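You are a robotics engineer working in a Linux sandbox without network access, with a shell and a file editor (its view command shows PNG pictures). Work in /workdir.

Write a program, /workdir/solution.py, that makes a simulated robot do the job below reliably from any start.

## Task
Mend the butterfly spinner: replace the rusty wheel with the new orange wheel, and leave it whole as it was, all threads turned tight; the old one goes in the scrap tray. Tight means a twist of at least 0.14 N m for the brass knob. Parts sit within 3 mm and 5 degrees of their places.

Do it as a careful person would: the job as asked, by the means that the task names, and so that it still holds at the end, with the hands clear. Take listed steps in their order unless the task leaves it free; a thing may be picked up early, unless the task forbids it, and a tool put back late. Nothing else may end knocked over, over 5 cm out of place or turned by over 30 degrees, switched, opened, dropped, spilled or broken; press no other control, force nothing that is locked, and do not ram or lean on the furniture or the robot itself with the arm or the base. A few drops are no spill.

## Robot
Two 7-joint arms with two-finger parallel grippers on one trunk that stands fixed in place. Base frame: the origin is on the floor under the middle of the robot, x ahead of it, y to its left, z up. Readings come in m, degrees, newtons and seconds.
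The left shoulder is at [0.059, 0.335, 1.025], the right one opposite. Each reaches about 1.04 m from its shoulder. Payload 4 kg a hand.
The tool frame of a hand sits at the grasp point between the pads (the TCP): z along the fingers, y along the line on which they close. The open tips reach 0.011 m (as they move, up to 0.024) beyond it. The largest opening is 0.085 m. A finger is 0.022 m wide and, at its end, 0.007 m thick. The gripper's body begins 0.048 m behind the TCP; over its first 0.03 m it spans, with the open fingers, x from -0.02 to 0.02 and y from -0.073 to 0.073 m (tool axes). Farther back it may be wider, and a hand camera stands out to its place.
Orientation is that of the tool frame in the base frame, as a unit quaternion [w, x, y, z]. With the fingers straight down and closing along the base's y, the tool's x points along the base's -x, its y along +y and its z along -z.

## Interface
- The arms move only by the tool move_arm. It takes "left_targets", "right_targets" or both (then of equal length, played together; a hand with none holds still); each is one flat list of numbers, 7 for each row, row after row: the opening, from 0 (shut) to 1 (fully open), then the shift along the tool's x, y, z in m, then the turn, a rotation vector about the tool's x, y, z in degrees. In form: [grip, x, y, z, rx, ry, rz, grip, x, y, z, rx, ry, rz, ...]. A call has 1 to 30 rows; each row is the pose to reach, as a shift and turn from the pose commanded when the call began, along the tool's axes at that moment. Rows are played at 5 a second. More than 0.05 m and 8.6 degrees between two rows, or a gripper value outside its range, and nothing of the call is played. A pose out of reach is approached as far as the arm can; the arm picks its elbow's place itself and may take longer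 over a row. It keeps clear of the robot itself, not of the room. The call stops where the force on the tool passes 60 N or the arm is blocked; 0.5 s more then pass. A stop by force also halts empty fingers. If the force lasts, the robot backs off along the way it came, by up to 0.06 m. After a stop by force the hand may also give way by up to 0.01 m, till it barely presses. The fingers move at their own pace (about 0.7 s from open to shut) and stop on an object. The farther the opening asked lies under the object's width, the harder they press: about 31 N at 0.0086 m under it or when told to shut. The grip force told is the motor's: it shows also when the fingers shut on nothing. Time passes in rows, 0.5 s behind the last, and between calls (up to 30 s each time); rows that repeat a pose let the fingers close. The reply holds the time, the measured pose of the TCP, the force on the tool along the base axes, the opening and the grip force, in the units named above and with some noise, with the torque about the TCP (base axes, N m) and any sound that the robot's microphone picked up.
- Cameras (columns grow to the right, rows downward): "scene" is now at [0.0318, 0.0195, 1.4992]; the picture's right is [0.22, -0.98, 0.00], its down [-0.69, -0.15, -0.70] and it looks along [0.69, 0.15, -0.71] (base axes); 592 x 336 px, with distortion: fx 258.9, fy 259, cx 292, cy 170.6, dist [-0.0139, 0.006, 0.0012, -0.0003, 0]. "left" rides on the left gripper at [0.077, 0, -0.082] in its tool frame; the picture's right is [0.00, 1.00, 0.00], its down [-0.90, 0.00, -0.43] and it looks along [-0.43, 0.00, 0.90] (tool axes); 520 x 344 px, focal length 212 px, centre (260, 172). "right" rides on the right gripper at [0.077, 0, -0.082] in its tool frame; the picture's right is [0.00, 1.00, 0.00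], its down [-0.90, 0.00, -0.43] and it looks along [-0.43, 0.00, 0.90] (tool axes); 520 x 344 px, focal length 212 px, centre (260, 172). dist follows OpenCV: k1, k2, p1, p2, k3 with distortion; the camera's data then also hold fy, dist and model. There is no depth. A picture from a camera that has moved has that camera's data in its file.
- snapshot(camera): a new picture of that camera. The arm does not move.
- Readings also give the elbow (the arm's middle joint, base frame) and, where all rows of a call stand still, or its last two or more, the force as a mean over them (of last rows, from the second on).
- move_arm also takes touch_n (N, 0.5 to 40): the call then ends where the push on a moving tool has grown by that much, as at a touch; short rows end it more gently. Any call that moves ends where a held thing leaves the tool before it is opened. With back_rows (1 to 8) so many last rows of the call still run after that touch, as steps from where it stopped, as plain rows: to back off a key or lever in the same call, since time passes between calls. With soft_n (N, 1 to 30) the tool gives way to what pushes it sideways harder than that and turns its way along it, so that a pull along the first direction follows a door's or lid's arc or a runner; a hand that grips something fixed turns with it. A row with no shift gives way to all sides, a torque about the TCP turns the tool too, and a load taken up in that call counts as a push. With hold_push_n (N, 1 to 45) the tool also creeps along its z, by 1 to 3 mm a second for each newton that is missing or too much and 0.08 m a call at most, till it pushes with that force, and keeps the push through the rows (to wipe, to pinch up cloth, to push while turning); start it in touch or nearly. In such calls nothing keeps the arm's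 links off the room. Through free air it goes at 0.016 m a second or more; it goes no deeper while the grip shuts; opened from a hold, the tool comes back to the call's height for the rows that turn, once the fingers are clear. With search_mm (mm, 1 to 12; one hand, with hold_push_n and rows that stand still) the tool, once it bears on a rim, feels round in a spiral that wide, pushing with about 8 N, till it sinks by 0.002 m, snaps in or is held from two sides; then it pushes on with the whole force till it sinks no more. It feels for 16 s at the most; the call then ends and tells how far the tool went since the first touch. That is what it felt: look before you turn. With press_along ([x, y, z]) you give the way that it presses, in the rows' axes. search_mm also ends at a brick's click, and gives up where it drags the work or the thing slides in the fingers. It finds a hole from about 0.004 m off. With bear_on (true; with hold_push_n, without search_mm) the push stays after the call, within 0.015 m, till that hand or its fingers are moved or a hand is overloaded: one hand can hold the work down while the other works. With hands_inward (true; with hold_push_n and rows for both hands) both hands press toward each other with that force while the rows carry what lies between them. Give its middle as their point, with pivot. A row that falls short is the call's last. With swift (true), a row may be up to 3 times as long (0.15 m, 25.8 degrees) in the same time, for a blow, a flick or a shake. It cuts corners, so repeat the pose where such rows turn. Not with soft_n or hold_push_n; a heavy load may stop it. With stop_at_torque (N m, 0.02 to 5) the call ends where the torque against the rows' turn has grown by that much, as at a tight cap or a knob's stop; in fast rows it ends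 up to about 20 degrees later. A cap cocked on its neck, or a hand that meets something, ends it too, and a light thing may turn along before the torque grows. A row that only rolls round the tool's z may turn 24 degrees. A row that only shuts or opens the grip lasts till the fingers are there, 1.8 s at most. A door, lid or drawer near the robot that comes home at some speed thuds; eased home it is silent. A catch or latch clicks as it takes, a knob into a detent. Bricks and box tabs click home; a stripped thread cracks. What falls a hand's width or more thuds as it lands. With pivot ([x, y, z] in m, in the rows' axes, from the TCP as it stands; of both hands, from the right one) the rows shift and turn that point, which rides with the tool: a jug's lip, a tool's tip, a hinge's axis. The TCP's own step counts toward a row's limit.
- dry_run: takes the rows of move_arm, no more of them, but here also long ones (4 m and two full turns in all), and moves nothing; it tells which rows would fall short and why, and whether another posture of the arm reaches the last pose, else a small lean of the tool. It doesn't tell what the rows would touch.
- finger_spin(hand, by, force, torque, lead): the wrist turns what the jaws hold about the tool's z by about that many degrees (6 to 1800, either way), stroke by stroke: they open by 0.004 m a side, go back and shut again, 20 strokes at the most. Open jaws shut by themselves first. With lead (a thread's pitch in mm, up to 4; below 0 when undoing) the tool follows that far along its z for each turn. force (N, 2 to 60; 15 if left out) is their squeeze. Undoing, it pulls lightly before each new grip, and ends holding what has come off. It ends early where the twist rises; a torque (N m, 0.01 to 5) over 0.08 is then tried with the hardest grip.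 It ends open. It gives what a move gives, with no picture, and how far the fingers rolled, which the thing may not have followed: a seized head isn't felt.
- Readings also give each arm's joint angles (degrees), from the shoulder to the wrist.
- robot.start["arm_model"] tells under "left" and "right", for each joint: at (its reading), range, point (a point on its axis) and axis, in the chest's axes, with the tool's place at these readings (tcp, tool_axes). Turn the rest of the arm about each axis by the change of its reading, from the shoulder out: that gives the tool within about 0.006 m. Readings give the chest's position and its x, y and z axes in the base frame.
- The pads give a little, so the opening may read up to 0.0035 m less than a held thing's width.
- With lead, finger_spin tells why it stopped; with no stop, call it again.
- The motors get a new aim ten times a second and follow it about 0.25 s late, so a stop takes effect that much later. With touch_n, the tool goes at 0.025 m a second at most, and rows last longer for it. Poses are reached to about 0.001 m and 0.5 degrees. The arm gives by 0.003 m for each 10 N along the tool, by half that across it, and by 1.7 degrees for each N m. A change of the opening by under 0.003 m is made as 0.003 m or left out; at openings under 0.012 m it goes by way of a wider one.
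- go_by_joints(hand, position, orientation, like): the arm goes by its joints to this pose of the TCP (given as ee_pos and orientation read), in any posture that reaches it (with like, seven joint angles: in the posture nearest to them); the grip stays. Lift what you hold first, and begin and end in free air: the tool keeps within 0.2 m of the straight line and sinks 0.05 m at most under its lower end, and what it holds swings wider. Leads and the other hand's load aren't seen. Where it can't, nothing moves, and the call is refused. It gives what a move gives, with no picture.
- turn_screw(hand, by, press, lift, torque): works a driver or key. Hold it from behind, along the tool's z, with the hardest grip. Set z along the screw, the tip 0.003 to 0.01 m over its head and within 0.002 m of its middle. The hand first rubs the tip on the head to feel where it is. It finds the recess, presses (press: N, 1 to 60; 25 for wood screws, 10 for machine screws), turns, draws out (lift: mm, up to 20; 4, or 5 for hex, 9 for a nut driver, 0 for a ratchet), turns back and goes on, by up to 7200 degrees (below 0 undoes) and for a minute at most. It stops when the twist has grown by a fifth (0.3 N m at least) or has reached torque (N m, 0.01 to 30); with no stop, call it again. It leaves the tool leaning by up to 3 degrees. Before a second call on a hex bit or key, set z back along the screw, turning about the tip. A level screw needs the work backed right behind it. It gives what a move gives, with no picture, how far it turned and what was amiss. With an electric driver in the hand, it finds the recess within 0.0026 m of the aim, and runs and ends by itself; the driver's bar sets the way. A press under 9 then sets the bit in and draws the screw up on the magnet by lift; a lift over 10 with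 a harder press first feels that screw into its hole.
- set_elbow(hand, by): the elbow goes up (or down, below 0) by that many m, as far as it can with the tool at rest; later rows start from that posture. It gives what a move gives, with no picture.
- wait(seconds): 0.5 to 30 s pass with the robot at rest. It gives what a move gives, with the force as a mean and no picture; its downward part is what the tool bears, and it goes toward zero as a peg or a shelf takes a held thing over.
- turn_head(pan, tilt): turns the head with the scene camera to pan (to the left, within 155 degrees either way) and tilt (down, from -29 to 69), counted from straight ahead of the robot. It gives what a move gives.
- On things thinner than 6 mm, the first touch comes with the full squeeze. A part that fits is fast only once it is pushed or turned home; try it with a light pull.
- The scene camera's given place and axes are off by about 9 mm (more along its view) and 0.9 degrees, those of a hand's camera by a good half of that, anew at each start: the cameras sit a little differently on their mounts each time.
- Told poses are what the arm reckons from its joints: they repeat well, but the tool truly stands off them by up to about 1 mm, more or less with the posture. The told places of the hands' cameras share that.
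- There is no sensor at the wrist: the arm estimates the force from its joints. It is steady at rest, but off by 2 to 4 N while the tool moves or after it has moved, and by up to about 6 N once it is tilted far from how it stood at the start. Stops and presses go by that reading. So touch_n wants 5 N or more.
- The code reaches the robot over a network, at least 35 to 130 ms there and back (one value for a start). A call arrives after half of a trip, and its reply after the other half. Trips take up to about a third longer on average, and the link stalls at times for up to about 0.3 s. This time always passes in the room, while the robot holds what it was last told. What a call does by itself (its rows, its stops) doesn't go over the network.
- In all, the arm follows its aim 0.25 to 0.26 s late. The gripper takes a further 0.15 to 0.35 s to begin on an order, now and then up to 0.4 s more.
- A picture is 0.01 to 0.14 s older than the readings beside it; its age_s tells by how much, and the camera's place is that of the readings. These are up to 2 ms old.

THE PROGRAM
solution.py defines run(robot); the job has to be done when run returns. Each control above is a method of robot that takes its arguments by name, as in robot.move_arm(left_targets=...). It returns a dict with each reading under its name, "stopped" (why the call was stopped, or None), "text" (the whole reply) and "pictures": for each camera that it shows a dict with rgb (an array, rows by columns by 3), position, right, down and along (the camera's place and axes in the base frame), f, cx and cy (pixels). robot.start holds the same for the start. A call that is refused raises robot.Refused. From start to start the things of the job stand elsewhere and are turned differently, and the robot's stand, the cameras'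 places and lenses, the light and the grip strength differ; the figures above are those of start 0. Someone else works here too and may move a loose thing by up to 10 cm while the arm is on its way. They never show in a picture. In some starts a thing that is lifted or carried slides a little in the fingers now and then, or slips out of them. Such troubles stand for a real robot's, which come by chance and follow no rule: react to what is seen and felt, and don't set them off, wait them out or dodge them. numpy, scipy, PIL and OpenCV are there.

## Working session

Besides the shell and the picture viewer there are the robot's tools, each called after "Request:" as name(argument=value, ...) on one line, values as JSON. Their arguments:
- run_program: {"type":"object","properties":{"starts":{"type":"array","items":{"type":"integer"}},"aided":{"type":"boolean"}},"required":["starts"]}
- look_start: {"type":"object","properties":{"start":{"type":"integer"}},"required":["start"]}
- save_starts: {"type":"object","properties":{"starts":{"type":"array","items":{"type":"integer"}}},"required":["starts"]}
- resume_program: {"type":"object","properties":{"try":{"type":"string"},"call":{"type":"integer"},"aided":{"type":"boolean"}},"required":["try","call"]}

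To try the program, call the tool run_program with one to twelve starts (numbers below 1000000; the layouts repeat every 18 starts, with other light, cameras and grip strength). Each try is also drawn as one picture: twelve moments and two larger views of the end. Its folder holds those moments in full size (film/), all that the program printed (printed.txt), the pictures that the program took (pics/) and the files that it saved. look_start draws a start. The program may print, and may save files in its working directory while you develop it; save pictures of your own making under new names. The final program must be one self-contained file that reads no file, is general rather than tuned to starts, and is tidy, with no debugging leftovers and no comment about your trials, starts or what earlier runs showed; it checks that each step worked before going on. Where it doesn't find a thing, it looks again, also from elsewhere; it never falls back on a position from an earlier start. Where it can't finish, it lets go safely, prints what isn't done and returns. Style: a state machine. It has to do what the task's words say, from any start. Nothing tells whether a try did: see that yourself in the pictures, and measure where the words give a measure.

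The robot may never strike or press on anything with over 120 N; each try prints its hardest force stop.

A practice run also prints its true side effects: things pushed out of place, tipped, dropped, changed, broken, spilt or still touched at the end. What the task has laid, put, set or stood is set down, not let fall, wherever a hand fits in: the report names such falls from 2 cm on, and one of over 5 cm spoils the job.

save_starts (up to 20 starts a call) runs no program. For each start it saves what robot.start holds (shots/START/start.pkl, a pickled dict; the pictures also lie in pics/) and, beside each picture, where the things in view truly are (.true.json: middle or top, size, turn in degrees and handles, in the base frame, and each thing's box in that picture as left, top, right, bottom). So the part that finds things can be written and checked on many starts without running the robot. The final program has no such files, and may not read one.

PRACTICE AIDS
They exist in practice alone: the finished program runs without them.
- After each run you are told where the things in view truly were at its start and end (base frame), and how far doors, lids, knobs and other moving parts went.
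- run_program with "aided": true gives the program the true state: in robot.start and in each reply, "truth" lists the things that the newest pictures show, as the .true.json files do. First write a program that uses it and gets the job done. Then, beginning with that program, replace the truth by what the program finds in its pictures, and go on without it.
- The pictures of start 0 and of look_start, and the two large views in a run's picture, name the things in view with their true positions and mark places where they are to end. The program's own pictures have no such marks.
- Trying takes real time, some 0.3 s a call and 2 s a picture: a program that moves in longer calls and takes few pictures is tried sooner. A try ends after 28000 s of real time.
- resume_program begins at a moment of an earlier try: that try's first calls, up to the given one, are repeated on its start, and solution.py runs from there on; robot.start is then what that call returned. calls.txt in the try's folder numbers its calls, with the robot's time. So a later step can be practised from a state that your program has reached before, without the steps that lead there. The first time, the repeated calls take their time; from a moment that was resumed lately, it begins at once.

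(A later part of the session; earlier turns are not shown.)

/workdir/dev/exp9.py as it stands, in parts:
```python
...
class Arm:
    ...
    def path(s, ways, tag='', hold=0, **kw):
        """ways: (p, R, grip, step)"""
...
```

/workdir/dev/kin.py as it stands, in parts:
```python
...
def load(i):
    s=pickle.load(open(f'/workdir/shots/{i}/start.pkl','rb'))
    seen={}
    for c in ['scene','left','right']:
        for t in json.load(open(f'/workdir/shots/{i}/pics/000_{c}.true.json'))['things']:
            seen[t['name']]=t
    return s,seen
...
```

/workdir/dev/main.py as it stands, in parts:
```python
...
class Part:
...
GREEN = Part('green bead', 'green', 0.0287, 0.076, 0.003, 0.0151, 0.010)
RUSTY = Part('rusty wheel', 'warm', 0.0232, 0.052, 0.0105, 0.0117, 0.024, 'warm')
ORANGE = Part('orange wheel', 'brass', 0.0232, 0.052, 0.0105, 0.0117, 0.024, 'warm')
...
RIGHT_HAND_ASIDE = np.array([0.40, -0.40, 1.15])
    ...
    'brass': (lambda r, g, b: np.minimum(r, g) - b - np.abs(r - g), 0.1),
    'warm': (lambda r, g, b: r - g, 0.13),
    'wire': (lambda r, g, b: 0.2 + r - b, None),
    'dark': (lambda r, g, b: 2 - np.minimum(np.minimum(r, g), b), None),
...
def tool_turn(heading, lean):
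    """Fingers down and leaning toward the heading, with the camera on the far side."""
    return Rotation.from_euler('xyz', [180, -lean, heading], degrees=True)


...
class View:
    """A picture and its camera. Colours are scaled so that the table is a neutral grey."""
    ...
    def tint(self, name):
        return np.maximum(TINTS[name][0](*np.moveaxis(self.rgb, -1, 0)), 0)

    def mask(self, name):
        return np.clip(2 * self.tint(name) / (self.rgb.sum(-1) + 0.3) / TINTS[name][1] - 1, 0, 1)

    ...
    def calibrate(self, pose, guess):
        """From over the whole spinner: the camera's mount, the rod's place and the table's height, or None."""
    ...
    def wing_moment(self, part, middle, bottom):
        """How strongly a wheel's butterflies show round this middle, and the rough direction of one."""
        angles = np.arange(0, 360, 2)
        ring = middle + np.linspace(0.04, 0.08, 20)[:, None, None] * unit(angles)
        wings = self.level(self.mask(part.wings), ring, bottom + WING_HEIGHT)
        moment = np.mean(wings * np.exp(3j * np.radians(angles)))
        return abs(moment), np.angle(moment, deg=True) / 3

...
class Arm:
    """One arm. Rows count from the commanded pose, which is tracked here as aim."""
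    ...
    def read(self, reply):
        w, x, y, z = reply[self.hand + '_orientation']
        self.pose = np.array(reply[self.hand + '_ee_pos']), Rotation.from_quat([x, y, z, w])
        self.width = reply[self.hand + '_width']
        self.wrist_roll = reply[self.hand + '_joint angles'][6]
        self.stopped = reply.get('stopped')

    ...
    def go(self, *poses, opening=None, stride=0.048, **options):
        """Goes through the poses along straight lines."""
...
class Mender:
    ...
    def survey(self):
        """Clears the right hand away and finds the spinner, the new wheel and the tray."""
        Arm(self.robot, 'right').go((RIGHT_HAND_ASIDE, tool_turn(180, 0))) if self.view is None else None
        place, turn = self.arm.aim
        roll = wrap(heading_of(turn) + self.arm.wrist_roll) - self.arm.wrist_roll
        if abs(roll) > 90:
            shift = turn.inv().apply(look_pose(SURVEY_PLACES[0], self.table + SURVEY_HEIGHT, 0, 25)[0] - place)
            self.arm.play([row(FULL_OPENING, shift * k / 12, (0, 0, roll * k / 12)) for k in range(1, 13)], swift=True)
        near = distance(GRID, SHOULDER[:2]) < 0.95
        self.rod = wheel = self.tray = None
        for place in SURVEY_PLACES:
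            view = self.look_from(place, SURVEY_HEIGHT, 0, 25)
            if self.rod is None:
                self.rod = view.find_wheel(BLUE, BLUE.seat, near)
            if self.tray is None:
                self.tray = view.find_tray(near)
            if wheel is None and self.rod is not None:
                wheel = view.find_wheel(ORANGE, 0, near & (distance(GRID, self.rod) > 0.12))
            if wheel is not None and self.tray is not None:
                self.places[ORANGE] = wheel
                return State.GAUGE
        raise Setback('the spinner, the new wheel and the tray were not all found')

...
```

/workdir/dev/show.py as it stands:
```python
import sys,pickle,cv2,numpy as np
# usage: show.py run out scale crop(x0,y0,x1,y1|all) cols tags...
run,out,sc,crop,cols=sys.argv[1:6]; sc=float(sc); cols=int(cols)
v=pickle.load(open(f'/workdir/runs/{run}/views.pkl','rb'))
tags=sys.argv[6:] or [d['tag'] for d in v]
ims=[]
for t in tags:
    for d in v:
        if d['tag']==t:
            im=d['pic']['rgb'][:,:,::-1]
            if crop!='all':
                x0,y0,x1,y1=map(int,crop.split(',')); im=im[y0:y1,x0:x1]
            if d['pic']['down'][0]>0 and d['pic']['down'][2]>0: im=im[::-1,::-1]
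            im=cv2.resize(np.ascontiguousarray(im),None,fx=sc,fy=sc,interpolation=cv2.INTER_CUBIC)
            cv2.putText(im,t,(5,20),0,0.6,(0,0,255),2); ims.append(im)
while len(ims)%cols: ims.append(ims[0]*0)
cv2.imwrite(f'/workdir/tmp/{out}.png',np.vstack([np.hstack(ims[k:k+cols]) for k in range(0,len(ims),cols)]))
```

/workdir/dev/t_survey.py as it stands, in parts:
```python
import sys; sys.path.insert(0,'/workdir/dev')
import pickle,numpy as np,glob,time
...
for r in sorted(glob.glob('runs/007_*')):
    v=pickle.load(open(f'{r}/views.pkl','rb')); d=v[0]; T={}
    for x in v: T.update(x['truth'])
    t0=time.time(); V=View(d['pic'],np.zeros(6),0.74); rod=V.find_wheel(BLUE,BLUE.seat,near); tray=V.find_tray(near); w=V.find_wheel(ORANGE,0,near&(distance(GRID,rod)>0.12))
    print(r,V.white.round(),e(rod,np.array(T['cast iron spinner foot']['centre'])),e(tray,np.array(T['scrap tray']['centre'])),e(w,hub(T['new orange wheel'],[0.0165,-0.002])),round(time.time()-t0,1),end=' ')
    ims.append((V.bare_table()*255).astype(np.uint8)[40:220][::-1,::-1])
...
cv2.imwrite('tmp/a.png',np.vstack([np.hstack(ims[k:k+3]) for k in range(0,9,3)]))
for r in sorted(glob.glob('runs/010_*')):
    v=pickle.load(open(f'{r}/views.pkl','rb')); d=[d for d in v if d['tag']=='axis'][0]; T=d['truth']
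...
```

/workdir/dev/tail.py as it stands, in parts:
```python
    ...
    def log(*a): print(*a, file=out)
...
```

```bash
cd /workdir && sed -n 275,625p dev/main.py
```

```text
            for scale in (2, 1, 0.6, 0.6):
                w = (weight / (1 + ((shift - design @ change) / scale) ** 2)) ** 2
                change = np.linalg.solve(design.T @ (design * w[:, None]) + 0.01 * np.eye(len(change)),
                                         design.T @ (w * shift))
            middle, radius = middle + pixel * change[:-1] @ ways, radius + pixel * change[-1]
        good = (np.abs(shift - design @ change) < 0.7) & (weight > 0.25)
        return Circle(middle, radius, good.mean(), (rim + shift[:, None] * outward)[good])

    def foot(self, guess, reach=0.006):
        """The middle of the spinner's foot, or None."""
        found = self.circle('dark', guess, FOOT_HEIGHT, FOOT_RADIUS, reach, sized=True)
        inside = self.level(self.rgb, found.middle + 0.9 * FOOT_RADIUS * unit(np.arange(0, 360, 5))[None], FOOT_HEIGHT)
        return found.middle if found.seen > 0.2 and np.median(inside.min(-1)) < 0.6 else None

    def body(self, part, guess, bottom, reach, line=None):
        """The middle of an upright part's round body, or None."""
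        found = self.circle(part.tint, guess, bottom + part.outline, part.radius, reach, line)
        plain = found.seen > (0.6 if line is None else 0.25) and abs(found.radius / part.radius - 1) < 0.13
        return found.middle if plain else None

    def finger_corner(self, pose, side, reach):
        """The pixel of a fully open finger's front corner, and the share of its edges that was found."""
        def pixel(points):
            return self.project(pose[0] + pose[1].apply((OPEN_CORNER + points) * [1, side, 1]))

        edges = (([0, 0.0015, 0], [0, 0.0065, 0]), ([-0.002, 0, 0], [-0.018, 0, 0]),
                 ([0, FINGER_THICKNESS, -0.002], [0, FINGER_THICKNESS, -0.009]))
        points, normals = [], []
        for ends in edges:
            line = pixel(np.linspace(*ends, 10))
            normal = (line[-1] - line[0])[::-1] * [1, -1] / distance(line[-1], line[0])
            points.append(line)
            normals.append(np.tile(normal * np.sign(normal @ (line[0] - pixel([0, 0.002, -0.01]))), (10, 1)))
        points, normals = np.vstack(points), np.vstack(normals)
        image = self.tint('dark')
        shifts = np.mgrid[-reach:reach + 1, -reach:reach + 1].reshape(2, -1).T
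        inside, outside = (sample(image, shifts[:, None] + points + step * normals) for step in (-1.2, 1.2))
        shift = shifts[np.sqrt(np.maximum(inside - outside, 0)).sum(1).argmax()]
        offset, strength = steepest_falls(image, points + shift, normals, 2)
        found = strength > 0.05
        fit = least_squares(lambda d: (normals @ d - offset) * found, np.zeros(2), loss='cauchy', f_scale=0.3)
        return pixel(np.zeros(3)) + shift + fit.x, np.mean(found & (np.abs(fit.fun) < 0.7))

    def calibrate(self, pose, guess):
        """From over the whole spinner: the camera's mount, the rod's place and the table's height, or None."""
        knob_height = KNOB.seat + KNOB.outline
        corners = pose[0] + pose[1].apply(OPEN_CORNER * [[1, -1, 1], [1, 1, 1]])

        def misfit(x):
            self.remount(x[:6])
            self.table = x[8]
            knob_radii = distance(self.places(knob.pixels, knob_height), x[6:8])
            foot_radii = distance(self.places(foot.pixels, FOOT_HEIGHT), x[6:8])
            return np.r_[3 * (self.project(corners) - [pixel for pixel, _ in fingers]).ravel(),
                         (knob_radii - knob_radii.mean()) / 0.0008, (foot_radii - FOOT_RADIUS) / 0.0014, x[:6] / 0.03]

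        x = np.r_[np.zeros(6), guess, self.table]
        self.remount(x[:6])
        for reach in (25, 3):
            fingers = [self.finger_corner(pose, side, reach) for side in (-1, 1)]
            knob = self.circle(KNOB.tint, x[6:8], knob_height, KNOB.radius, reach * 0.001)
            foot = max((self.circle('dark', knob.middle, FOOT_HEIGHT, FOOT_RADIUS * size, 0.008)
                        for size in (0.96, 1, 1.04)), key=lambda circle: circle.seen)
            if knob.seen < 0.5 or foot.seen < 0.25 or min(seen for _, seen in fingers) < 0.5:
                return None
            x = least_squares(misfit, x, x_scale=1e-3).x
            misfit(x)
        return (x[:6], x[6:8], x[8]) if np.abs(x[:3]).max() < 0.025 and np.abs(x[3:6]).max() < 0.05 else None

    def find_wheel(self, part, bottom, allowed):
        """The rough middle of three butterflies, or None."""
        wings = blur(self.level(self.mask(part.wings), GRID, bottom + WING_HEIGHT), 0.012 / CELL)
        shifted = [np.roll(wings, -np.rint(WING_RADIUS * unit(angle) / CELL).astype(int), (0, 1))
                   for angle in range(0, 360, 10)]
        peaks = [np.sqrt(np.maximum(shifted[k] - shifted[(k + 6) % 36], 0)) for k in range(36)]
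        score = np.max([sum(peaks[k::12]) for k in range(12)], 0) * allowed
        return GRID.reshape(-1, 2)[score.argmax()] if score.max() > 1.5 else None

    def find_small(self, part, allowed):
        """The rough middle of a bead or the knob on the table, or None."""
        mask = self.level(self.mask(part.tint), GRID, part.outline)
        score = (blur(mask, 0.6 * part.radius / CELL) - blur(mask, 2.5 * part.radius / CELL)) * allowed
        return GRID.reshape(-1, 2)[score.argmax()] if score.max() > 0.25 else None

    def find_tray(self, allowed):
        """The middle of the square of cool grey, or None."""
        light, green, blue = self.shades(TRAY_RIM / 2)
        plain = (light > 0.4) & (np.abs(green - 0.04) < 0.1) & (np.abs(blue - 0.04) < 0.1)
        grey = (np.clip((green - 0.035) / 0.015, -1, 1) * plain).astype(np.float32)
        offsets = np.moveaxis(np.mgrid[-70:71, -70:71], 0, -1) * CELL
        score = np.zeros_like(grey)
        for yaw in range(0, 90, 6):
            size = np.maximum(np.abs(offsets @ unit(yaw)), np.abs(offsets @ unit(yaw + 90)))
            inside, band = size < TRAY_HALF, (size >= TRAY_HALF) & (size < TRAY_HALF + 0.025)
            score = np.maximum(score, cv2.filter2D(grey, -1, inside / inside.sum() - band / band.sum()) * allowed)
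        return GRID.reshape(-1, 2)[score.argmax()] if score.max() > 0.7 else None

    def wing_moment(self, part, middle, bottom):
        """How strongly a wheel's butterflies show round this middle, and the rough direction of one."""
        angles = np.arange(0, 360, 2)
        ring = middle + np.linspace(0.04, 0.08, 20)[:, None, None] * unit(angles)
        wings = self.level(self.mask(part.wings), ring, bottom + WING_HEIGHT)
        moment = np.mean(wings * np.exp(3j * np.radians(angles)))
        return abs(moment), np.angle(moment, deg=True) / 3

    def wheel_yaw(self, part, middle, bottom):
        """The direction of one of a wheel's three wires."""
        rough = self.wing_moment(part, middle, bottom)[1]
        turns = np.arange(-14, 14.1, 0.5)
        angles = (rough + np.array([0, 120, 240])[:, None] + turns).ravel()
        ring = middle + np.linspace(0.022, 0.034, 15)[:, None, None] * unit(angles)
        wires = self.level(self.tint('wire'), ring, bottom + WIRE_HEIGHT).reshape(-1, len(turns)).mean(0)
        wires = np.maximum(wires - 0.6 * np.median(wires) - 0.4 * wires.max(), 0)
        return rough + wires @ turns / (wires.sum() + 1e-9)

    def on_rod(self, part, rod):
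        """Whether a wheel is on the rod, or a bead or the knob is on top of it."""
        if part.wings:
            return self.wing_moment(part, rod, part.seat)[0] > 0.06
        ring = rod + part.radius * np.array([0.78, 0.88])[:, None, None] * unit(np.arange(0, 360, 10))
        return self.level(self.mask(part.tint), ring, part.seat + part.outline).mean() > 0.45


# ---------------------------------------------------------------- moving

def row(opening, shift=(0, 0, 0), turn=(0, 0, 0)):
    return [float(x) for x in (min(opening / FULL_OPENING, 1), *shift, *turn)]


class Arm:
    """One arm. Rows count from the commanded pose, which is tracked here as aim."""

    def __init__(self, robot, hand):
        self.robot, self.hand = robot, hand
        self.read(robot.start)
        self.opening = FULL_OPENING
        self.aim, self.doubt = self.pose, 0.0

    def read(self, reply):
        w, x, y, z = reply[self.hand + '_orientation']
        self.pose = np.array(reply[self.hand + '_ee_pos']), Rotation.from_quat([x, y, z, w])
        self.width = reply[self.hand + '_width']
        self.wrist_roll = reply[self.hand + '_joint angles'][6]
        self.stopped = reply.get('stopped')

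    def restart(self):
        """After a stop the commanded pose is the measured one."""
        self.aim, self.doubt = self.pose, 0.001 ** 2

    def play(self, rows, **options):
        reply = self.robot.move_arm(**{self.hand + '_targets': sum(rows, [])}, **options)
        self.read(reply)
        last = rows[-1]
        place, turn = self.aim
        self.opening = last[0] * FULL_OPENING
        self.aim = place + turn.apply(last[1:4]), turn * Rotation.from_rotvec(last[4:], degrees=True)
        self.doubt += (0.005 * np.linalg.norm(last[1:4])) ** 2
        if not self.stopped and 'out of reach' in reply['text'] and distance(self.pose[0], self.aim[0]) > 0.004:
            self.stopped = 'out of reach'
        if self.stopped or 'search_mm' in options:
            self.restart()

    def go(self, *poses, opening=None, stride=0.048, **options):
        """Goes through the poses along straight lines."""
        opening = self.opening if opening is None else opening
        path, (place, turn) = [], self.aim
        for next_place, next_turn in poses:
            swing = (turn.inv() * next_turn).as_rotvec(degrees=True)
            count = int(max(distance(place, next_place) / stride, np.linalg.norm(swing) / 8.3)) + 1
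            path += [(place + (next_place - place) * share, turn * Rotation.from_rotvec(swing * share, degrees=True))
                     for share in np.arange(1, count + 1) / count]
            place, turn = next_place, next_turn
        for first in range(0, len(path), 30):
            origin, back = self.aim[0], self.aim[1].inv()
            self.play([row(opening, back.apply(place - origin), (back * turn).as_rotvec(degrees=True))
                       for place, turn in path[first:first + 30]], **options)
            if self.stopped:
                return

    def settle(self):
        """In free air the measured pose tells about the commanded one."""
        gain = self.doubt / (self.doubt + 0.00035 ** 2)
        self.aim = self.aim[0] + gain * (self.pose[0] - self.aim[0]), self.aim[1]
        self.doubt *= 1 - gain

    def raised(self, rise):
        return self.aim[0] + rise * UP, self.aim[1]

    def set_fingers(self, opening):
        self.play([row(opening)])

    def roll(self, angle, advance=0.0, opening=None, **options):
        """Sets the fingers, then rolls about the tool's axis and advances along it."""
        opening = self.opening if opening is None else opening
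        count = int(max(abs(angle) / 23.5, abs(advance) / 0.0005)) + 1
        first = 0 if opening != self.opening else 1
        self.play([row(opening, (0, 0, advance * k / count), (0, 0, angle * k / count))
                   for k in range(first, count + 1)], **options)


# ---------------------------------------------------------------- the job

class State(Enum):
    SURVEY = auto()
    GAUGE = auto()
    INSPECT = auto()
    UNSCREW = auto()
    TAKE = auto()
    PARK = auto()
    SCRAP = auto()
    FETCH = auto()
    THREAD = auto()
    ALIGN = auto()
    SCREW = auto()
    TIGHTEN = auto()
    RECOVER = auto()
    DONE = auto()


class Mender:
    """The state machine: each state is the method of its name and returns the next state."""

    def __init__(self, robot):
        self.robot = robot
        self.arm = Arm(robot, 'left')
        self.view = self.white = None
        self.mount, self.table = np.zeros(6), TABLE_GUESS
        self.free = np.zeros(GRID.shape[:2], bool)
        self.rod = self.tray = None
        self.stack = list(AS_FOUND)     # what is on the rod, from below
        self.places = {}                # where the parts that are off the rod were last seen
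        self.held = self.wanted = self.slipped = None
        self.rod_heading = None         # the hand's heading that puts the held part on the right way round
        self.yaws, self.yaw_errors = {}, {}
        self.thread_length = self.turned = 0
        self.scrapped = self.tight = False
        self.setbacks = 0

    def run(self):
        state = State.SURVEY
        for _ in range(MOST_STEPS):
            try:
                state = getattr(self, state.name.lower())()
            except (Setback, self.robot.Refused) as trouble:
                print(f'{state.name}: {trouble}')
                self.setbacks += 1
                state = State.RECOVER
            if state is State.DONE or self.setbacks > MOST_SETBACKS:
                break
        self.finish()

    # ------------------------------------------------------------ shared steps

    def check(self):
        """Raises where the held part is gone."""
        if self.held and self.arm.width < self.held.width - 0.009:
            part, self.held = self.held, None
            self.places[part], self.slipped = self.arm.pose[0][:2], part
            raise Setback(f'the {part.name} slipped out of the fingers')

    def check_stop(self):
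        """Raises where a move that should have run through did not."""
        stopped = self.arm.stopped
        if stopped:
            self.arm.read(self.robot.wait(seconds=0.7))
        self.check()
        if stopped:
            raise Setback(f'the arm stopped: {stopped}')

    def move(self, *poses, **options):
        self.arm.go(*poses, **options)
        self.check_stop()
        self.arm.settle()

    def feel(self, *poses, force=6):
        """Moves slowly and tells whether it touched something on the way."""
        self.arm.go(*poses, stride=0.005, touch_n=force)
        self.check()
        return bool(self.arm.stopped)

    def roll(self, angle, **options):
        self.arm.roll(angle, **options)
        self.check_stop()

    def look(self):
        """Takes a picture; with an empty hand, it also renews the map of the free table."""
        picture = self.robot.snapshot(camera='left')['pictures']['left']
        view = self.view = View(picture, self.mount, self.table, self.white)
        self.white = view.white
        if not self.held:
            place, turn = self.arm.pose
            fingers = view.project(place + turn.apply([0.011, 0, 0.024]))[1] - 12
            u, v = np.moveaxis(view.pixels(GRID, 0), -1, 0)
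            shown = (u > 3) & (u < picture['rgb'].shape[1] - 4) & (v > 3) & (v < fingers)
            self.free[shown] = view.bare_table()[shown]
        return view

    def look_from(self, xy, height, heading, lean=LEAN):
        """Goes over the spinner's top with the empty hand and looks down with open fingers."""
        goal = look_pose(xy, self.table + height, heading, lean)
        travel = look_pose(xy, self.table + LOOK_HEIGHT, heading, lean)
        rise = travel[0][2] - self.arm.aim[0][2]
        if rise > 0.02 and self.arm.opening < FULL_OPENING:
            self.move(self.arm.raised(min(rise, 0.06)))
        self.move(goal, opening=FULL_OPENING)
        return self.look()

    def underside(self):
        """Where the middle of the held part's underside should be, with its height over the table."""
        place, turn = self.arm.pose
        point = place + turn.apply(hold_point(self.held))
        return point[:2], point[2] - self.table

    def carry(self, xy, heading, height=CARRY_HEIGHT):
        """Takes the held part up, over the rod's tip to this place, and down to a height."""
        over = hold_pose(self.held, xy, self.table + CARRY_HEIGHT, heading)
        rise = over[0][2] - self.arm.aim[0][2]
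        path = [self.arm.raised(rise)] * (rise > 0.003) + [over]
        self.move(*path, *[hold_pose(self.held, xy, self.table + height, heading)] * (height < CARRY_HEIGHT))

    def grasp(self, part, xy, height, heading):
        """Comes down round a part from just over it and shuts the fingers."""
        if self.feel(hold_pose(part, xy, self.table + height, heading), force=9):
            raise Setback(f'the fingers met something on the way to the {part.name}')
        self.arm.set_fingers(0)
        if abs(self.arm.width - part.width) > 0.003:
            self.arm.set_fingers(part.width + 0.016)
            raise Setback(f'the fingers did not close on the {part.name}')
        self.held = part

    def grasp_on_rod(self, part, heading):
        self.move(hold_pose(part, self.rod, self.table + CARRY_HEIGHT, heading), opening=part.width + 0.016)
        self.move(hold_pose(part, self.rod, self.table + part.seat + 0.02, heading), stride=0.025)
        self.grasp(part, self.rod, part.seat, heading)

    def release(self):
        part, self.held = self.held, None
        self.arm.set_fingers(part.width + 0.016)

    def leave_rod(self):
        """Draws the open fingers up along the rod."""
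        rise = self.table + CARRY_HEIGHT + 0.03 - self.arm.aim[0][2]
        self.move(self.arm.raised(max(rise, 0.01)), stride=0.03)

    def set_down(self, xy, height, heading):
        """Lowers the held part till it stands, lets go, and looks at where it is."""
        part = self.held
        self.carry(xy, heading, 0.042)
        touched = self.feel(hold_pose(part, xy, self.table + height - 0.007, heading), force=5)
        if not touched or self.underside()[1] > height + 0.015:
            self.free[distance(GRID, xy) < 0.06] = False
```

```bash
cd /workdir && sed -n 625,665p dev/main.py; grep -rn "fingers rolled" runs/01*/log.txt runs/009*/log.txt 2>/dev/null | head -5; ls runs/010_start61; nproc
```

```text
            self.free[distance(GRID, xy) < 0.06] = False
            raise Setback(f'there is no place for the {part.name} here')
        self.release()
        self.places[part] = xy
        return self.locate(part, height)

    def spot(self, part, view, bottom, within):
        """The rough place of a part that is off the rod, or None."""
        allowed = distance(GRID, self.places[part]) < within
        if part.wings:
            allowed &= distance(GRID, self.rod) > 0.1
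            if part is ORANGE:
                allowed &= distance(GRID, self.tray) > TRAY_HALF
            return view.find_wheel(part, bottom, allowed)
        if part is KNOB:
            for height in (0.05, 0.08, 0.11):
                allowed &= distance(GRID, view.places(view.pixels(self.rod, height), part.outline)) > 0.06
        return view.find_small(part, allowed)

    def locate(self, part, bottom=0.0):
        """Looks for a part from over where it was last seen, then from elsewhere."""
        heading = easy_heading(self.places[part])
        view = self.look_from(self.places[part] - 0.05 * unit(heading), LOOK_HEIGHT, heading)
        found = self.spot(part, view, bottom, 0.03)
        if found is None:
            found = self.spot(part, view, bottom, 0.15)
        for place in SURVEY_PLACES:
            if found is None:
                found = self.spot(part, self.look_from(place, SURVEY_HEIGHT, 0, 25), bottom, 1.0)
        if found is None:
            raise Setback(f'the {part.name} is nowhere to be seen')
        self.places[part] = found
        return found

    def parking_place(self, part):
        """The free place with the most room for the part and the hand, near the spinner where there are several."""
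        room = cv2.distanceTransform(self.free.astype(np.uint8), cv2.DIST_L2, 5) * CELL
        headings = easy_heading(GRID)
        margins = [room - part.span - 0.01, hand_gap(part, GRID, headings, self.rod) - 0.18,
                   reach_left(part, GRID, self.table + CARRY_HEIGHT, headings), distance(GRID, SHOULDER[:2]) - 0.47]
        taken = {other: place for other, place in self.places.items() if other is not part}
runs/010_start65/log.txt:21:  40.5 fs0.2        p [0.6778, 0.1491, 0.9005] e [0.0, 0.0, 0.0] [0.0, 0.0, 0.0] F [0.7, 0.6, -1.0] Tz 0.04 w 0.0414 0.1 j [36, 60, 59, 51, -48, 88, 30] the twist at the wrist rose to the torque asked for ['fingers rolled: 70.0', 'strokes: 3', 'stopped: the twist at the wrist rose to the torque asked for']
runs/010_start65/log.txt:35:  69.2 fs0.2        p [0.6783, 0.1483, 0.9] e [0.0, 0.0, 0.0] [0.0, 0.0, 0.0] F [1.8, 1.1, -0.8] Tz 0.15 w 0.0426 0.0 j [33, 58, 47, 50, -38, 84, 56] the twist at the wrist rose to the torque asked for ['fingers rolled: 73.0', 'strokes: 3', 'stopped: the twist at the wrist rose to the torque asked for']
runs/010_start66/log.txt:21:  40.1 fs0.15       p [0.7136, 0.0785, 0.9003] e [0.0, 0.0, 0.0] [0.0, 0.0, 0.0] F [0.2, -0.6, -0.1] Tz 0.0 w 0.0424 0.0 j [27, 67, 36, 21, -33, 95, 11] the twist at the wrist rose to the torque asked for ['fingers rolled: 71.0', 'strokes: 3', 'stopped: the twist at the wrist rose to the torque asked for']
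runs/010_start66/log.txt:24:  52.2 fs0.2        p [0.7136, 0.0785, 0.9003] e [0.0, 0.0, 0.0] [0.0, 0.0, 0.0] F [1.1, -0.8, -0.7] Tz -0.05 w 0.0416 0.1 j [26, 67, 35, 21, -32, 95, 13] the twist at the wrist rose to the torque asked for ['fingers rolled: 1.0', 'strokes: 2', 'stopped: the twist at the wrist rose to the torque asked for']
runs/010_start66/log.txt:27:  64.7 fs0.3        p [0.7132, 0.0786, 0.9002] e [0.0, 0.0, 0.0] [0.0, 0.0, 0.0] F [0.6, -0.2, 0.7] Tz 0.03 w 0.0416 0.0 j [26, 67, 34, 21, -31, 95, 16] the twist at the wrist rose to the torque asked for ['fingers rolled: 1.0', 'strokes: 2', 'stopped: the twist at the wrist rose to the torque asked for']
calls.txt
film
film.png
log.txt
pics
printed.txt
solution.py
views.pkl
2
```

View /workdir/start0/pics/000_scene.png

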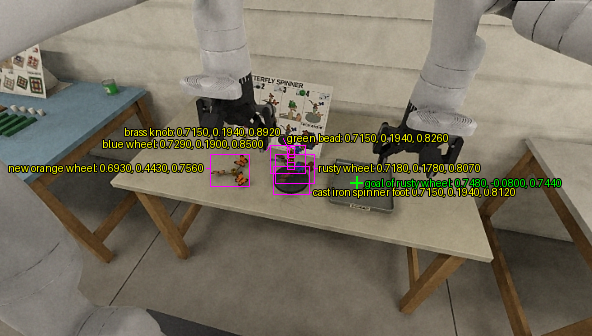

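```bash
cd /workdir && for s in 61 65 66 68; do python3 dev/show.py 010_start$s s$s 2 130,20,390,230 1 axis; done; python3 -c "
import cv2,numpy as np
i=[cv2.imread(f'tmp/s{s}.png')[:420] for s in (61,65,66,68)]
cv2.imwrite('tmp/a.png',np.vstack([np.hstack(i[:2]),np.hstack(i[2:])]))"
```

```text
(no output)
```

View /workdir/tmp/a.png

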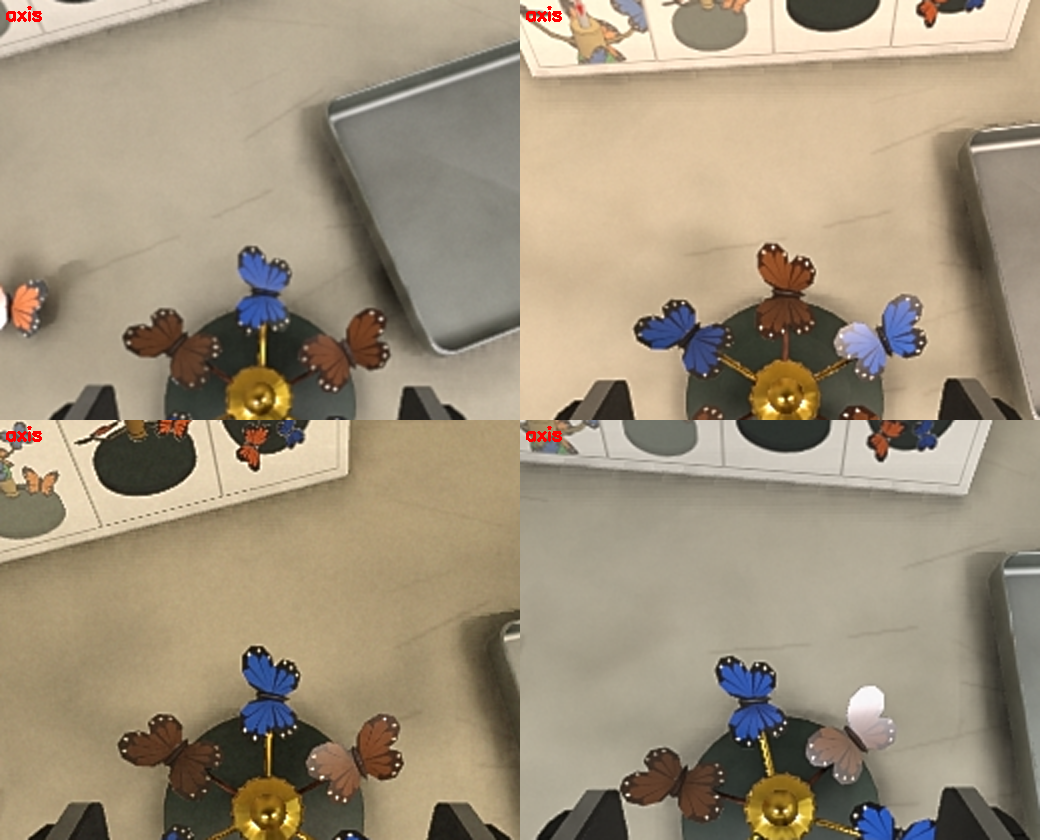

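```bash
cd /workdir && cat > dev/t_w.py <<'E'
import sys; sys.path.insert(0,'/workdir/dev')
import pickle,numpy as np,glob,time
from main import *
ims=[]
for r in sorted(glob.glob('runs/010_*')):
    v=pickle.load(open(f'{r}/views.pkl','rb')); d=[d for d in v if d['tag']=='axis'][0]; T=d['truth']
    c=np.array(T['cast iron spinner foot']['centre'][:2])
    V=View(d['pic'],np.zeros(6),0.74); m,rod,z=V.calibrate((d['p'],Rotation.from_matrix(d['R'])),c+0.01)
    print(r,V.white,V.wing_moment(RUSTY,rod,RUSTY.seat))
    t=V.tint('warm')/(V.rgb.sum(-1)+0.3)
    ims.append(np.hstack([d['pic']['rgb'][120:,160:360,::-1],np.repeat((np.clip(t*1000,0,255)).astype(np.uint8)[120:,160:360,None],3,2),np.repeat((V.mask('warm')*255).astype(np.uint8)[120:,160:360,None],3,2)]))
cv2.imwrite('tmp/a.png',np.vstack([np.hstack(ims[:2]),np.hstack(ims[2:])]))
E
python3 dev/t_w.py
```

```text
runs/010_start61 [184.84628 172.30328 149.20798] (np.float64(0.12312050848659467), np.float64(39.15207027215601))
runs/010_start65 [221.0052  195.88959 162.039  ] (np.float64(0.14573448993601537), np.float64(-6.601208678067152))
runs/010_start66 [173.83104 155.45366 120.52731] (np.float64(0.09212032954377153), np.float64(46.74270570934238))
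runs/010_start68 [172.15392 164.95978 145.78012] (np.float64(0.030802078615831976), np.float64(-44.12468751795319))
```

View /workdir/tmp/a.png

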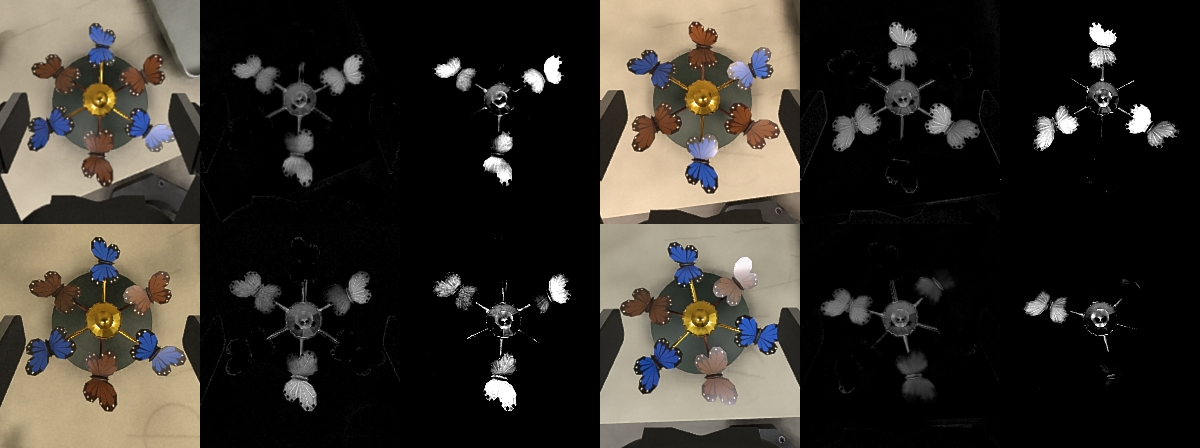

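```bash
cd /workdir && python3 - <<'E'
import re
s=open('dev/main.py').read()
s=s.replace("RUSTY = Part('rusty wheel', 'warm', 0.0232, 0.052, 0.0105, 0.0117, 0.024, 'warm')","RUSTY = Part('rusty wheel', 'rust', 0.0232, 0.052, 0.0105, 0.0117, 0.024, 'rust')")
s=s.replace("0.0117, 0.024, 'warm')","0.0117, 0.024, 'orange')")
s=s.replace("    'warm': (lambda r, g, b: r - g, 0.13),\n","    'orange': (lambda r, g, b: r - g, 0.11),\n    'rust': (lambda r, g, b: r - g, 0.055),\n")
s=s.replace("        Arm(self.robot, 'right').go((RIGHT_HAND_ASIDE, tool_turn(180, 0))) if self.view is None else None\n","        if self.view is None:\n            Arm(self.robot, 'right').go((RIGHT_HAND_ASIDE, tool_turn(180, 0)))\n")
s=s.replace("return self.wing_moment(part, rod, part.seat)[0] > 0.06","return self.wing_moment(part, rod, part.seat)[0] > 0.05")
open('dev/main.py','w').write(s)
t=open('dev/tail.py').read()
t=t.replace("                    ex = [l","                    if name == 'finger_spin': log(list(rep.keys()))\n                    ex = [l")
open('dev/tail.py','w').write(t)
E
sed -i "s/'warm'/'rust'/g" dev/t_w.py; python3 dev/t_w.py; python3 dev/t_survey.py; cat dev/main.py dev/tail.py > solution.py
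```

```text
runs/010_start61 [184.84628 172.30328 149.20798] (np.float64(0.19300413999912452), np.float64(38.69494351125618))
runs/010_start65 [221.0052  195.88959 162.039  ] (np.float64(0.20388517623415023), np.float64(-7.4606601559871235))
runs/010_start66 [173.83104 155.45366 120.52731] (np.float64(0.1898508939754057), np.float64(46.78757537679814))
runs/010_start68 [172.15392 164.95978 145.78012] (np.float64(0.14199649648288062), np.float64(-46.06524518517588))
1.1102230246251565e-16 19.999999999999996 170.0 [-7.21243635e-03  2.95997465e-18  2.83185176e-02]
runs/007_start20 [207. 203. 175.] [-1.0, -3.0] [1.0, 2.0] [0.0, 3.0] 0.2 ([2.0, 1.0], np.float64(0.6))
runs/007_start22 [206. 191. 159.] [-5.0, -5.0] [4.0, -7.0] [-2.0, -9.0] 0.2 ([-1.0, 11.0], np.float64(0.1))
runs/007_start24 [212. 197. 163.] [5.0, -1.0] [7.0, 19.0] [-3.0, -6.0] 0.2 ([-1.0, 1.0], np.float64(0.0))
runs/007_start25 [185. 171. 136.] [1.0, -5.0] [4.0, -9.0] [-8.0, -9.0] 0.2 ([2.0, -0.0], np.float64(-0.3))
runs/007_start27 [174. 163. 146.] [2.0, 2.0] [7.0, 13.0] [-2.0, -5.0] 0.2 ([-1.0, -4.0], np.float64(0.1))
runs/007_start29 [179. 180. 158.] [-6.0, 2.0] [-4.0, 5.0] [-18.0, -10.0] 0.2 ([3.0, 0.0], np.float64(0.5))
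runs/007_start30 [190. 173. 136.] [6.0, -0.0] [13.0, 21.0] [7.0, -4.0] 0.2 ([-4.0, 11.0], np.float64(0.2))
runs/007_start32 [188. 174. 140.] [-4.0, 4.0] [-1.0, 18.0] [-3.0, -4.0] 0.2 ([6.0, -3.0], np.float64(0.4))
runs/007_start35 [159. 156. 131.] [-4.0, 4.0] [-2.0, -0.0] [-7.0, -6.0] 0.2 ([-0.0, -4.0], np.float64(-0.4))
runs/010_start61 [  0.9  -1.1 -12.1] [0.48 0.3 ] 740.19 [np.float64(-0.2), np.float64(0.5)] [np.float64(0.14), np.float64(0.19)] [np.True_, np.False_, np.True_, np.False_, np.True_] [0.01 0.04]
runs/010_start65 [-0.5  2.1 -0.7] [0.35 0.08] 739.94 [np.float64(-0.1), np.float64(-0.4)] [np.float64(0.13), np.float64(0.2)] [np.True_, np.False_, np.True_, np.False_, np.True_] [-0.01  0.01]
runs/010_start66 [-3.1  0.3  4.6] [-0.19 -0.54] 740.41 [np.float64(0.1), np.float64(0.4)] [np.float64(0.14), np.float64(0.19)] [np.True_, np.False_, np.True_, np.False_, np.True_] [0.02 0.03]
runs/010_start68 [-0.   4.7  1.5] [-0.28  0.06] 740.78 [np.float64(0.6), np.float64(0.7)] [np.float64(0.14), np.float64(0.14)] [np.True_, np.False_, np.True_, np.False_, np.True_] [-0.02  0.04]
```

Request:
run_program(starts=[72,75,79,85], aided=true)

```text
start 72: the program crashed; ended at 12 s after 6 calls; force stops 0; side effects: none; picture: runs/011_start72/film.png
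truly, at the start (base frame, m): cast iron spinner foot middle [0.715, 0.194, 0.812], turned -73.0 degrees; new orange wheel middle [0.693, 0.443, 0.756], turned 109.0 degrees; green bead middle [0.715, 0.194, 0.826], turned -73.0 degrees; blue wheel middle [0.729, 0.19, 0.85], turned -13.0 degrees; brass knob middle [0.715, 0.194, 0.892], turned -73.0 degrees; rusty wheel middle [0.718, 0.178, 0.807], turned -73.0 degrees; spinner scrap top [0.748, -0.08, 0.744], turned -90.0 degrees
truly, at the end (base frame, m): cast iron spinner foot middle [0.715, 0.194, 0.812], turned -73.0 degrees; new orange wheel middle [0.693, 0.443, 0.756], turned 109.0 degrees; green bead middle [0.715, 0.194, 0.826], turned -73.0 degrees; blue wheel middle [0.729, 0.19, 0.85], turned -13.0 degrees; red bead middle [0.715, 0.194, 0.867], turned -73.0 degrees; brass knob middle [0.715, 0.194, 0.892], turned -73.0 degrees; rusty wheel middle [0.718, 0.178, 0.807], turned -73.0 degrees; spinner scrap top [0.748, -0.08, 0.744], turned -90.0 degrees; leaflet middle [0.981, 0.303, 0.873], turned -96.0 degrees; scrap tray middle [0.748, -0.08, 0.752], turned -90.0 degrees
Traceback (most recent call last):
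  File "solution.py", line 1010, in run
    M.run()
    ~~~~~^^
  File "solution.py", line 518, in run
    state = getattr(self, state.name.lower())()
  File "solution.py", line 1007, in wrapst
    try: return f()
                ~^^
  File "solution.py", line 729, in gauge
    view = self.look_from(aimed, LOOK_HEIGHT, easy_heading(aimed) + turn)
  File "solution.py", line 581, in look_from
    return self.look()
           ~~~~~~~~~^^
  File "solution.py", line 562, in look
    picture = self.robot.snapshot(camera='left')['pictures']['left']
              ~~~~~~~~~~~~~~~~~~~^^^^^^^^^^^^^^^
  File "solution.py", line 983, in g
    if last.get(n) != key: ch.append(f"{n.split()[-2]}{n.split()[-1][0]} {rr(key[0], 1000, 0)} {key[1]} {key[2]}".replace('.0', '')); last[n] = key
                                        ~~~~~~~~~^^^^
IndexError: list index out of range

start 75: the program crashed; ended at 10 s after 6 calls; force stops 0; side effects: none; picture: runs/011_start75/film.png
truly, at the start (base frame, m): cast iron spinner foot middle [0.671, 0.069, 0.812], turned -113.0 degrees; new orange wheel middle [0.785, 0.304, 0.756], turned -60.0 degrees; green bead middle [0.671, 0.069, 0.826], turned -113.0 degrees; blue wheel middle [0.678, 0.056, 0.85], turned -53.0 degrees; red bead middle [0.671, 0.069, 0.867], turned -113.0 degrees; brass knob middle [0.671, 0.069, 0.892], turned -113.0 degrees; rusty wheel middle [0.662, 0.054, 0.807], turned -113.0 degrees; spinner scrap top [0.748, -0.18, 0.744], turned -90.0 degrees
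truly, at the end (base frame, m): cast iron spinner foot middle [0.671, 0.069, 0.812], turned -113.0 degrees; new orange wheel middle [0.785, 0.304, 0.756], turned -60.0 degrees; green bead middle [0.671, 0.069, 0.826], turned -113.0 degrees; blue wheel middle [0.678, 0.056, 0.85], turned -53.0 degrees; red bead middle [0.671, 0.069, 0.867], turned -113.0 degrees; brass knob middle [0.671, 0.069, 0.892], turned -113.0 degrees; rusty wheel middle [0.662, 0.054, 0.807], turned -113.0 degrees; spinner scrap top [0.748, -0.18, 0.744], turned -90.0 degrees; scrap tray middle [0.748, -0.18, 0.752], turned -90.0 degrees; leaflet middle [1.077, 0.037, 0.873], turned -91.0 degrees
Traceback (most recent call last):
  File "solution.py", line 1010, in run
    M.run()
    ~~~~~^^
  File "solution.py", line 518, in run
    state = getattr(self, state.name.lower())()
  File "solution.py", line 1007, in wrapst
    try: return f()
                ~^^
  File "solution.py", line 729, in gauge
    view = self.look_from(aimed, LOOK_HEIGHT, easy_heading(aimed) + turn)
  File "solution.py", line 581, in look_from
    return self.look()
           ~~~~~~~~~^^
  File "solution.py", line 562, in look
    picture = self.robot.snapshot(camera='left')['pictures']['left']
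              ~~~~~~~~~~~~~~~~~~~^^^^^^^^^^^^^^^
  File "solution.py", line 983, in g
    if last.get(n) != key: ch.append(f"{n.split()[-2]}{n.split()[-1][0]} {rr(key[0], 1000, 0)} {key[1]} {key[2]}".replace('.0', '')); last[n] = key
                                        ~~~~~~~~~^^^^
IndexError: list index out of range

start 79: the program crashed; ended at 190 s after 86 calls; force stops 0; side effects: spinner small bead is still touched; picture: runs/011_start79/film.png
truly, at the start (base frame, m): cast iron spinner foot middle [0.602, 0.015, 0.812], turned -83.0 degrees; new orange wheel middle [0.757, 0.238, 0.756], turned 122.0 degrees; green bead middle [0.602, 0.015, 0.826], turned -83.0 degrees; blue wheel middle [0.615, 0.008, 0.85], turned -23.0 degrees; red bead middle [0.602, 0.015, 0.867], turned -83.0 degrees; brass knob middle [0.602, 0.015, 0.892], turned -83.0 degrees; rusty wheel middle [0.602, -0.002, 0.807], turned -83.0 degrees; spinner scrap top [0.698, -0.23, 0.744], turned -90.0 degrees
truly, at the end (base frame, m): cast iron spinner foot middle [0.602, 0.015, 0.812], turned -83.0 degrees; new orange wheel middle [0.757, 0.238, 0.756], turned 122.0 degrees; green bead middle [0.602, 0.015, 0.826], turned -81.0 degrees; blue wheel middle [0.616, 0.01, 0.85], turned -14.0 degrees; red bead middle [0.602, 0.016, 0.903], turned -79.0 degrees; brass knob middle [0.959, 0.007, 0.751], turned 172.0 degrees; rusty wheel middle [0.603, -0.002, 0.807], turned -81.0 degrees; spinner scrap top [0.698, -0.23, 0.744], turned -90.0 degrees; scrap tray middle [0.698, -0.23, 0.752], turned -90.0 degrees
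UNSCREW: the fingers did not close on the knob
UNSCREW: the fingers did not close on the knob
UNSCREW: the fingers did not close on the knob
UNSCREW: the fingers did not close on the knob
INSPECT: the brass knob is not on the rod
Traceback (most recent call last):
  File "solution.py", line 1010, in run
    M.run()
    ~~~~~^^
  File "solution.py", line 518, in run
    state = getattr(self, state.name.lower())()
  File "solution.py", line 1007, in wrapst
    try: return f()
                ~^^
  File "solution.py", line 808, in park
    self.set_down(place, 0, easy_heading(place))
    ~~~~~~~~~~~~~^^^^^^^^^^^^^^^^^^^^^^^^^^^^^^^
  File "solution.py", line 623, in set_down
    self.carry(xy, heading, 0.042)
    ~~~~~~~~~~^^^^^^^^^^^^^^^^^^^^
  File "solution.py", line 593, in carry
    path = [self.arm.raised(rise)] * (rise > 0.003) + [over]
           ~~~~~~~~~~~~~~~~~~~~~~~~^~~~~~~~~~~~~~~~
TypeError: can't multiply sequence by non-int of type 'numpy.bool'

start 85: the program crashed; ended at 10 s after 6 calls; force stops 0; side effects: none; picture: runs/011_start85/film.png
truly, at the start (base frame, m): cast iron spinner foot middle [0.675, 0.139, 0.812], turned -93.0 degrees; new orange wheel middle [0.752, 0.543, 0.756], turned 124.0 degrees; green bead middle [0.675, 0.139, 0.826], turned -93.0 degrees; blue wheel middle [0.687, 0.129, 0.85], turned -33.0 degrees; red bead middle [0.675, 0.139, 0.867], turned -93.0 degrees; brass knob middle [0.675, 0.139, 0.892], turned -93.0 degrees; rusty wheel middle [0.672, 0.122, 0.807], turned -93.0 degrees; spinner scrap top [0.698, -0.13, 0.744], turned -90.0 degrees; scrap tray middle [0.698, -0.13, 0.752], turned -90.0 degrees
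truly, at the end (base frame, m): cast iron spinner foot middle [0.675, 0.139, 0.812], turned -93.0 degrees; new orange wheel middle [0.752, 0.543, 0.756], turned 124.0 degrees; green bead middle [0.675, 0.139, 0.826], turned -93.0 degrees; blue wheel middle [0.687, 0.129, 0.85], turned -33.0 degrees; red bead middle [0.675, 0.139, 0.867], turned -93.0 degrees; brass knob middle [0.675, 0.139, 0.892], turned -93.0 degrees; rusty wheel middle [0.672, 0.122, 0.807], turned -93.0 degrees; spinner scrap top [0.698, -0.13, 0.744], turned -90.0 degrees; scrap tray middle [0.698, -0.13, 0.752], turned -90.0 degrees; leaflet middle [1.05, 0.232, 0.873], turned -78.0 degrees
Traceback (most recent call last):
  File "solution.py", line 1010, in run
    M.run()
    ~~~~~^^
  File "solution.py", line 518, in run
    state = getattr(self, state.name.lower())()
  File "solution.py", line 1007, in wrapst
    try: return f()
                ~^^
  File "solution.py", line 729, in gauge
    view = self.look_from(aimed, LOOK_HEIGHT, easy_heading(aimed) + turn)
  File "solution.py", line 581, in look_from
    return self.look()
           ~~~~~~~~~^^
  File "solution.py", line 562, in look
    picture = self.robot.snapshot(camera='left')['pictures']['left']
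              ~~~~~~~~~~~~~~~~~~~^^^^^^^^^^^^^^^
  File "solution.py", line 983, in g
    if last.get(n) != key: ch.append(f"{n.split()[-2]}{n.split()[-1][0]} {rr(key[0], 1000, 0)} {key[1]} {key[2]}".replace('.0', '')); last[n] = key
                                        ~~~~~~~~~^^^^
IndexError: list index out of range
```

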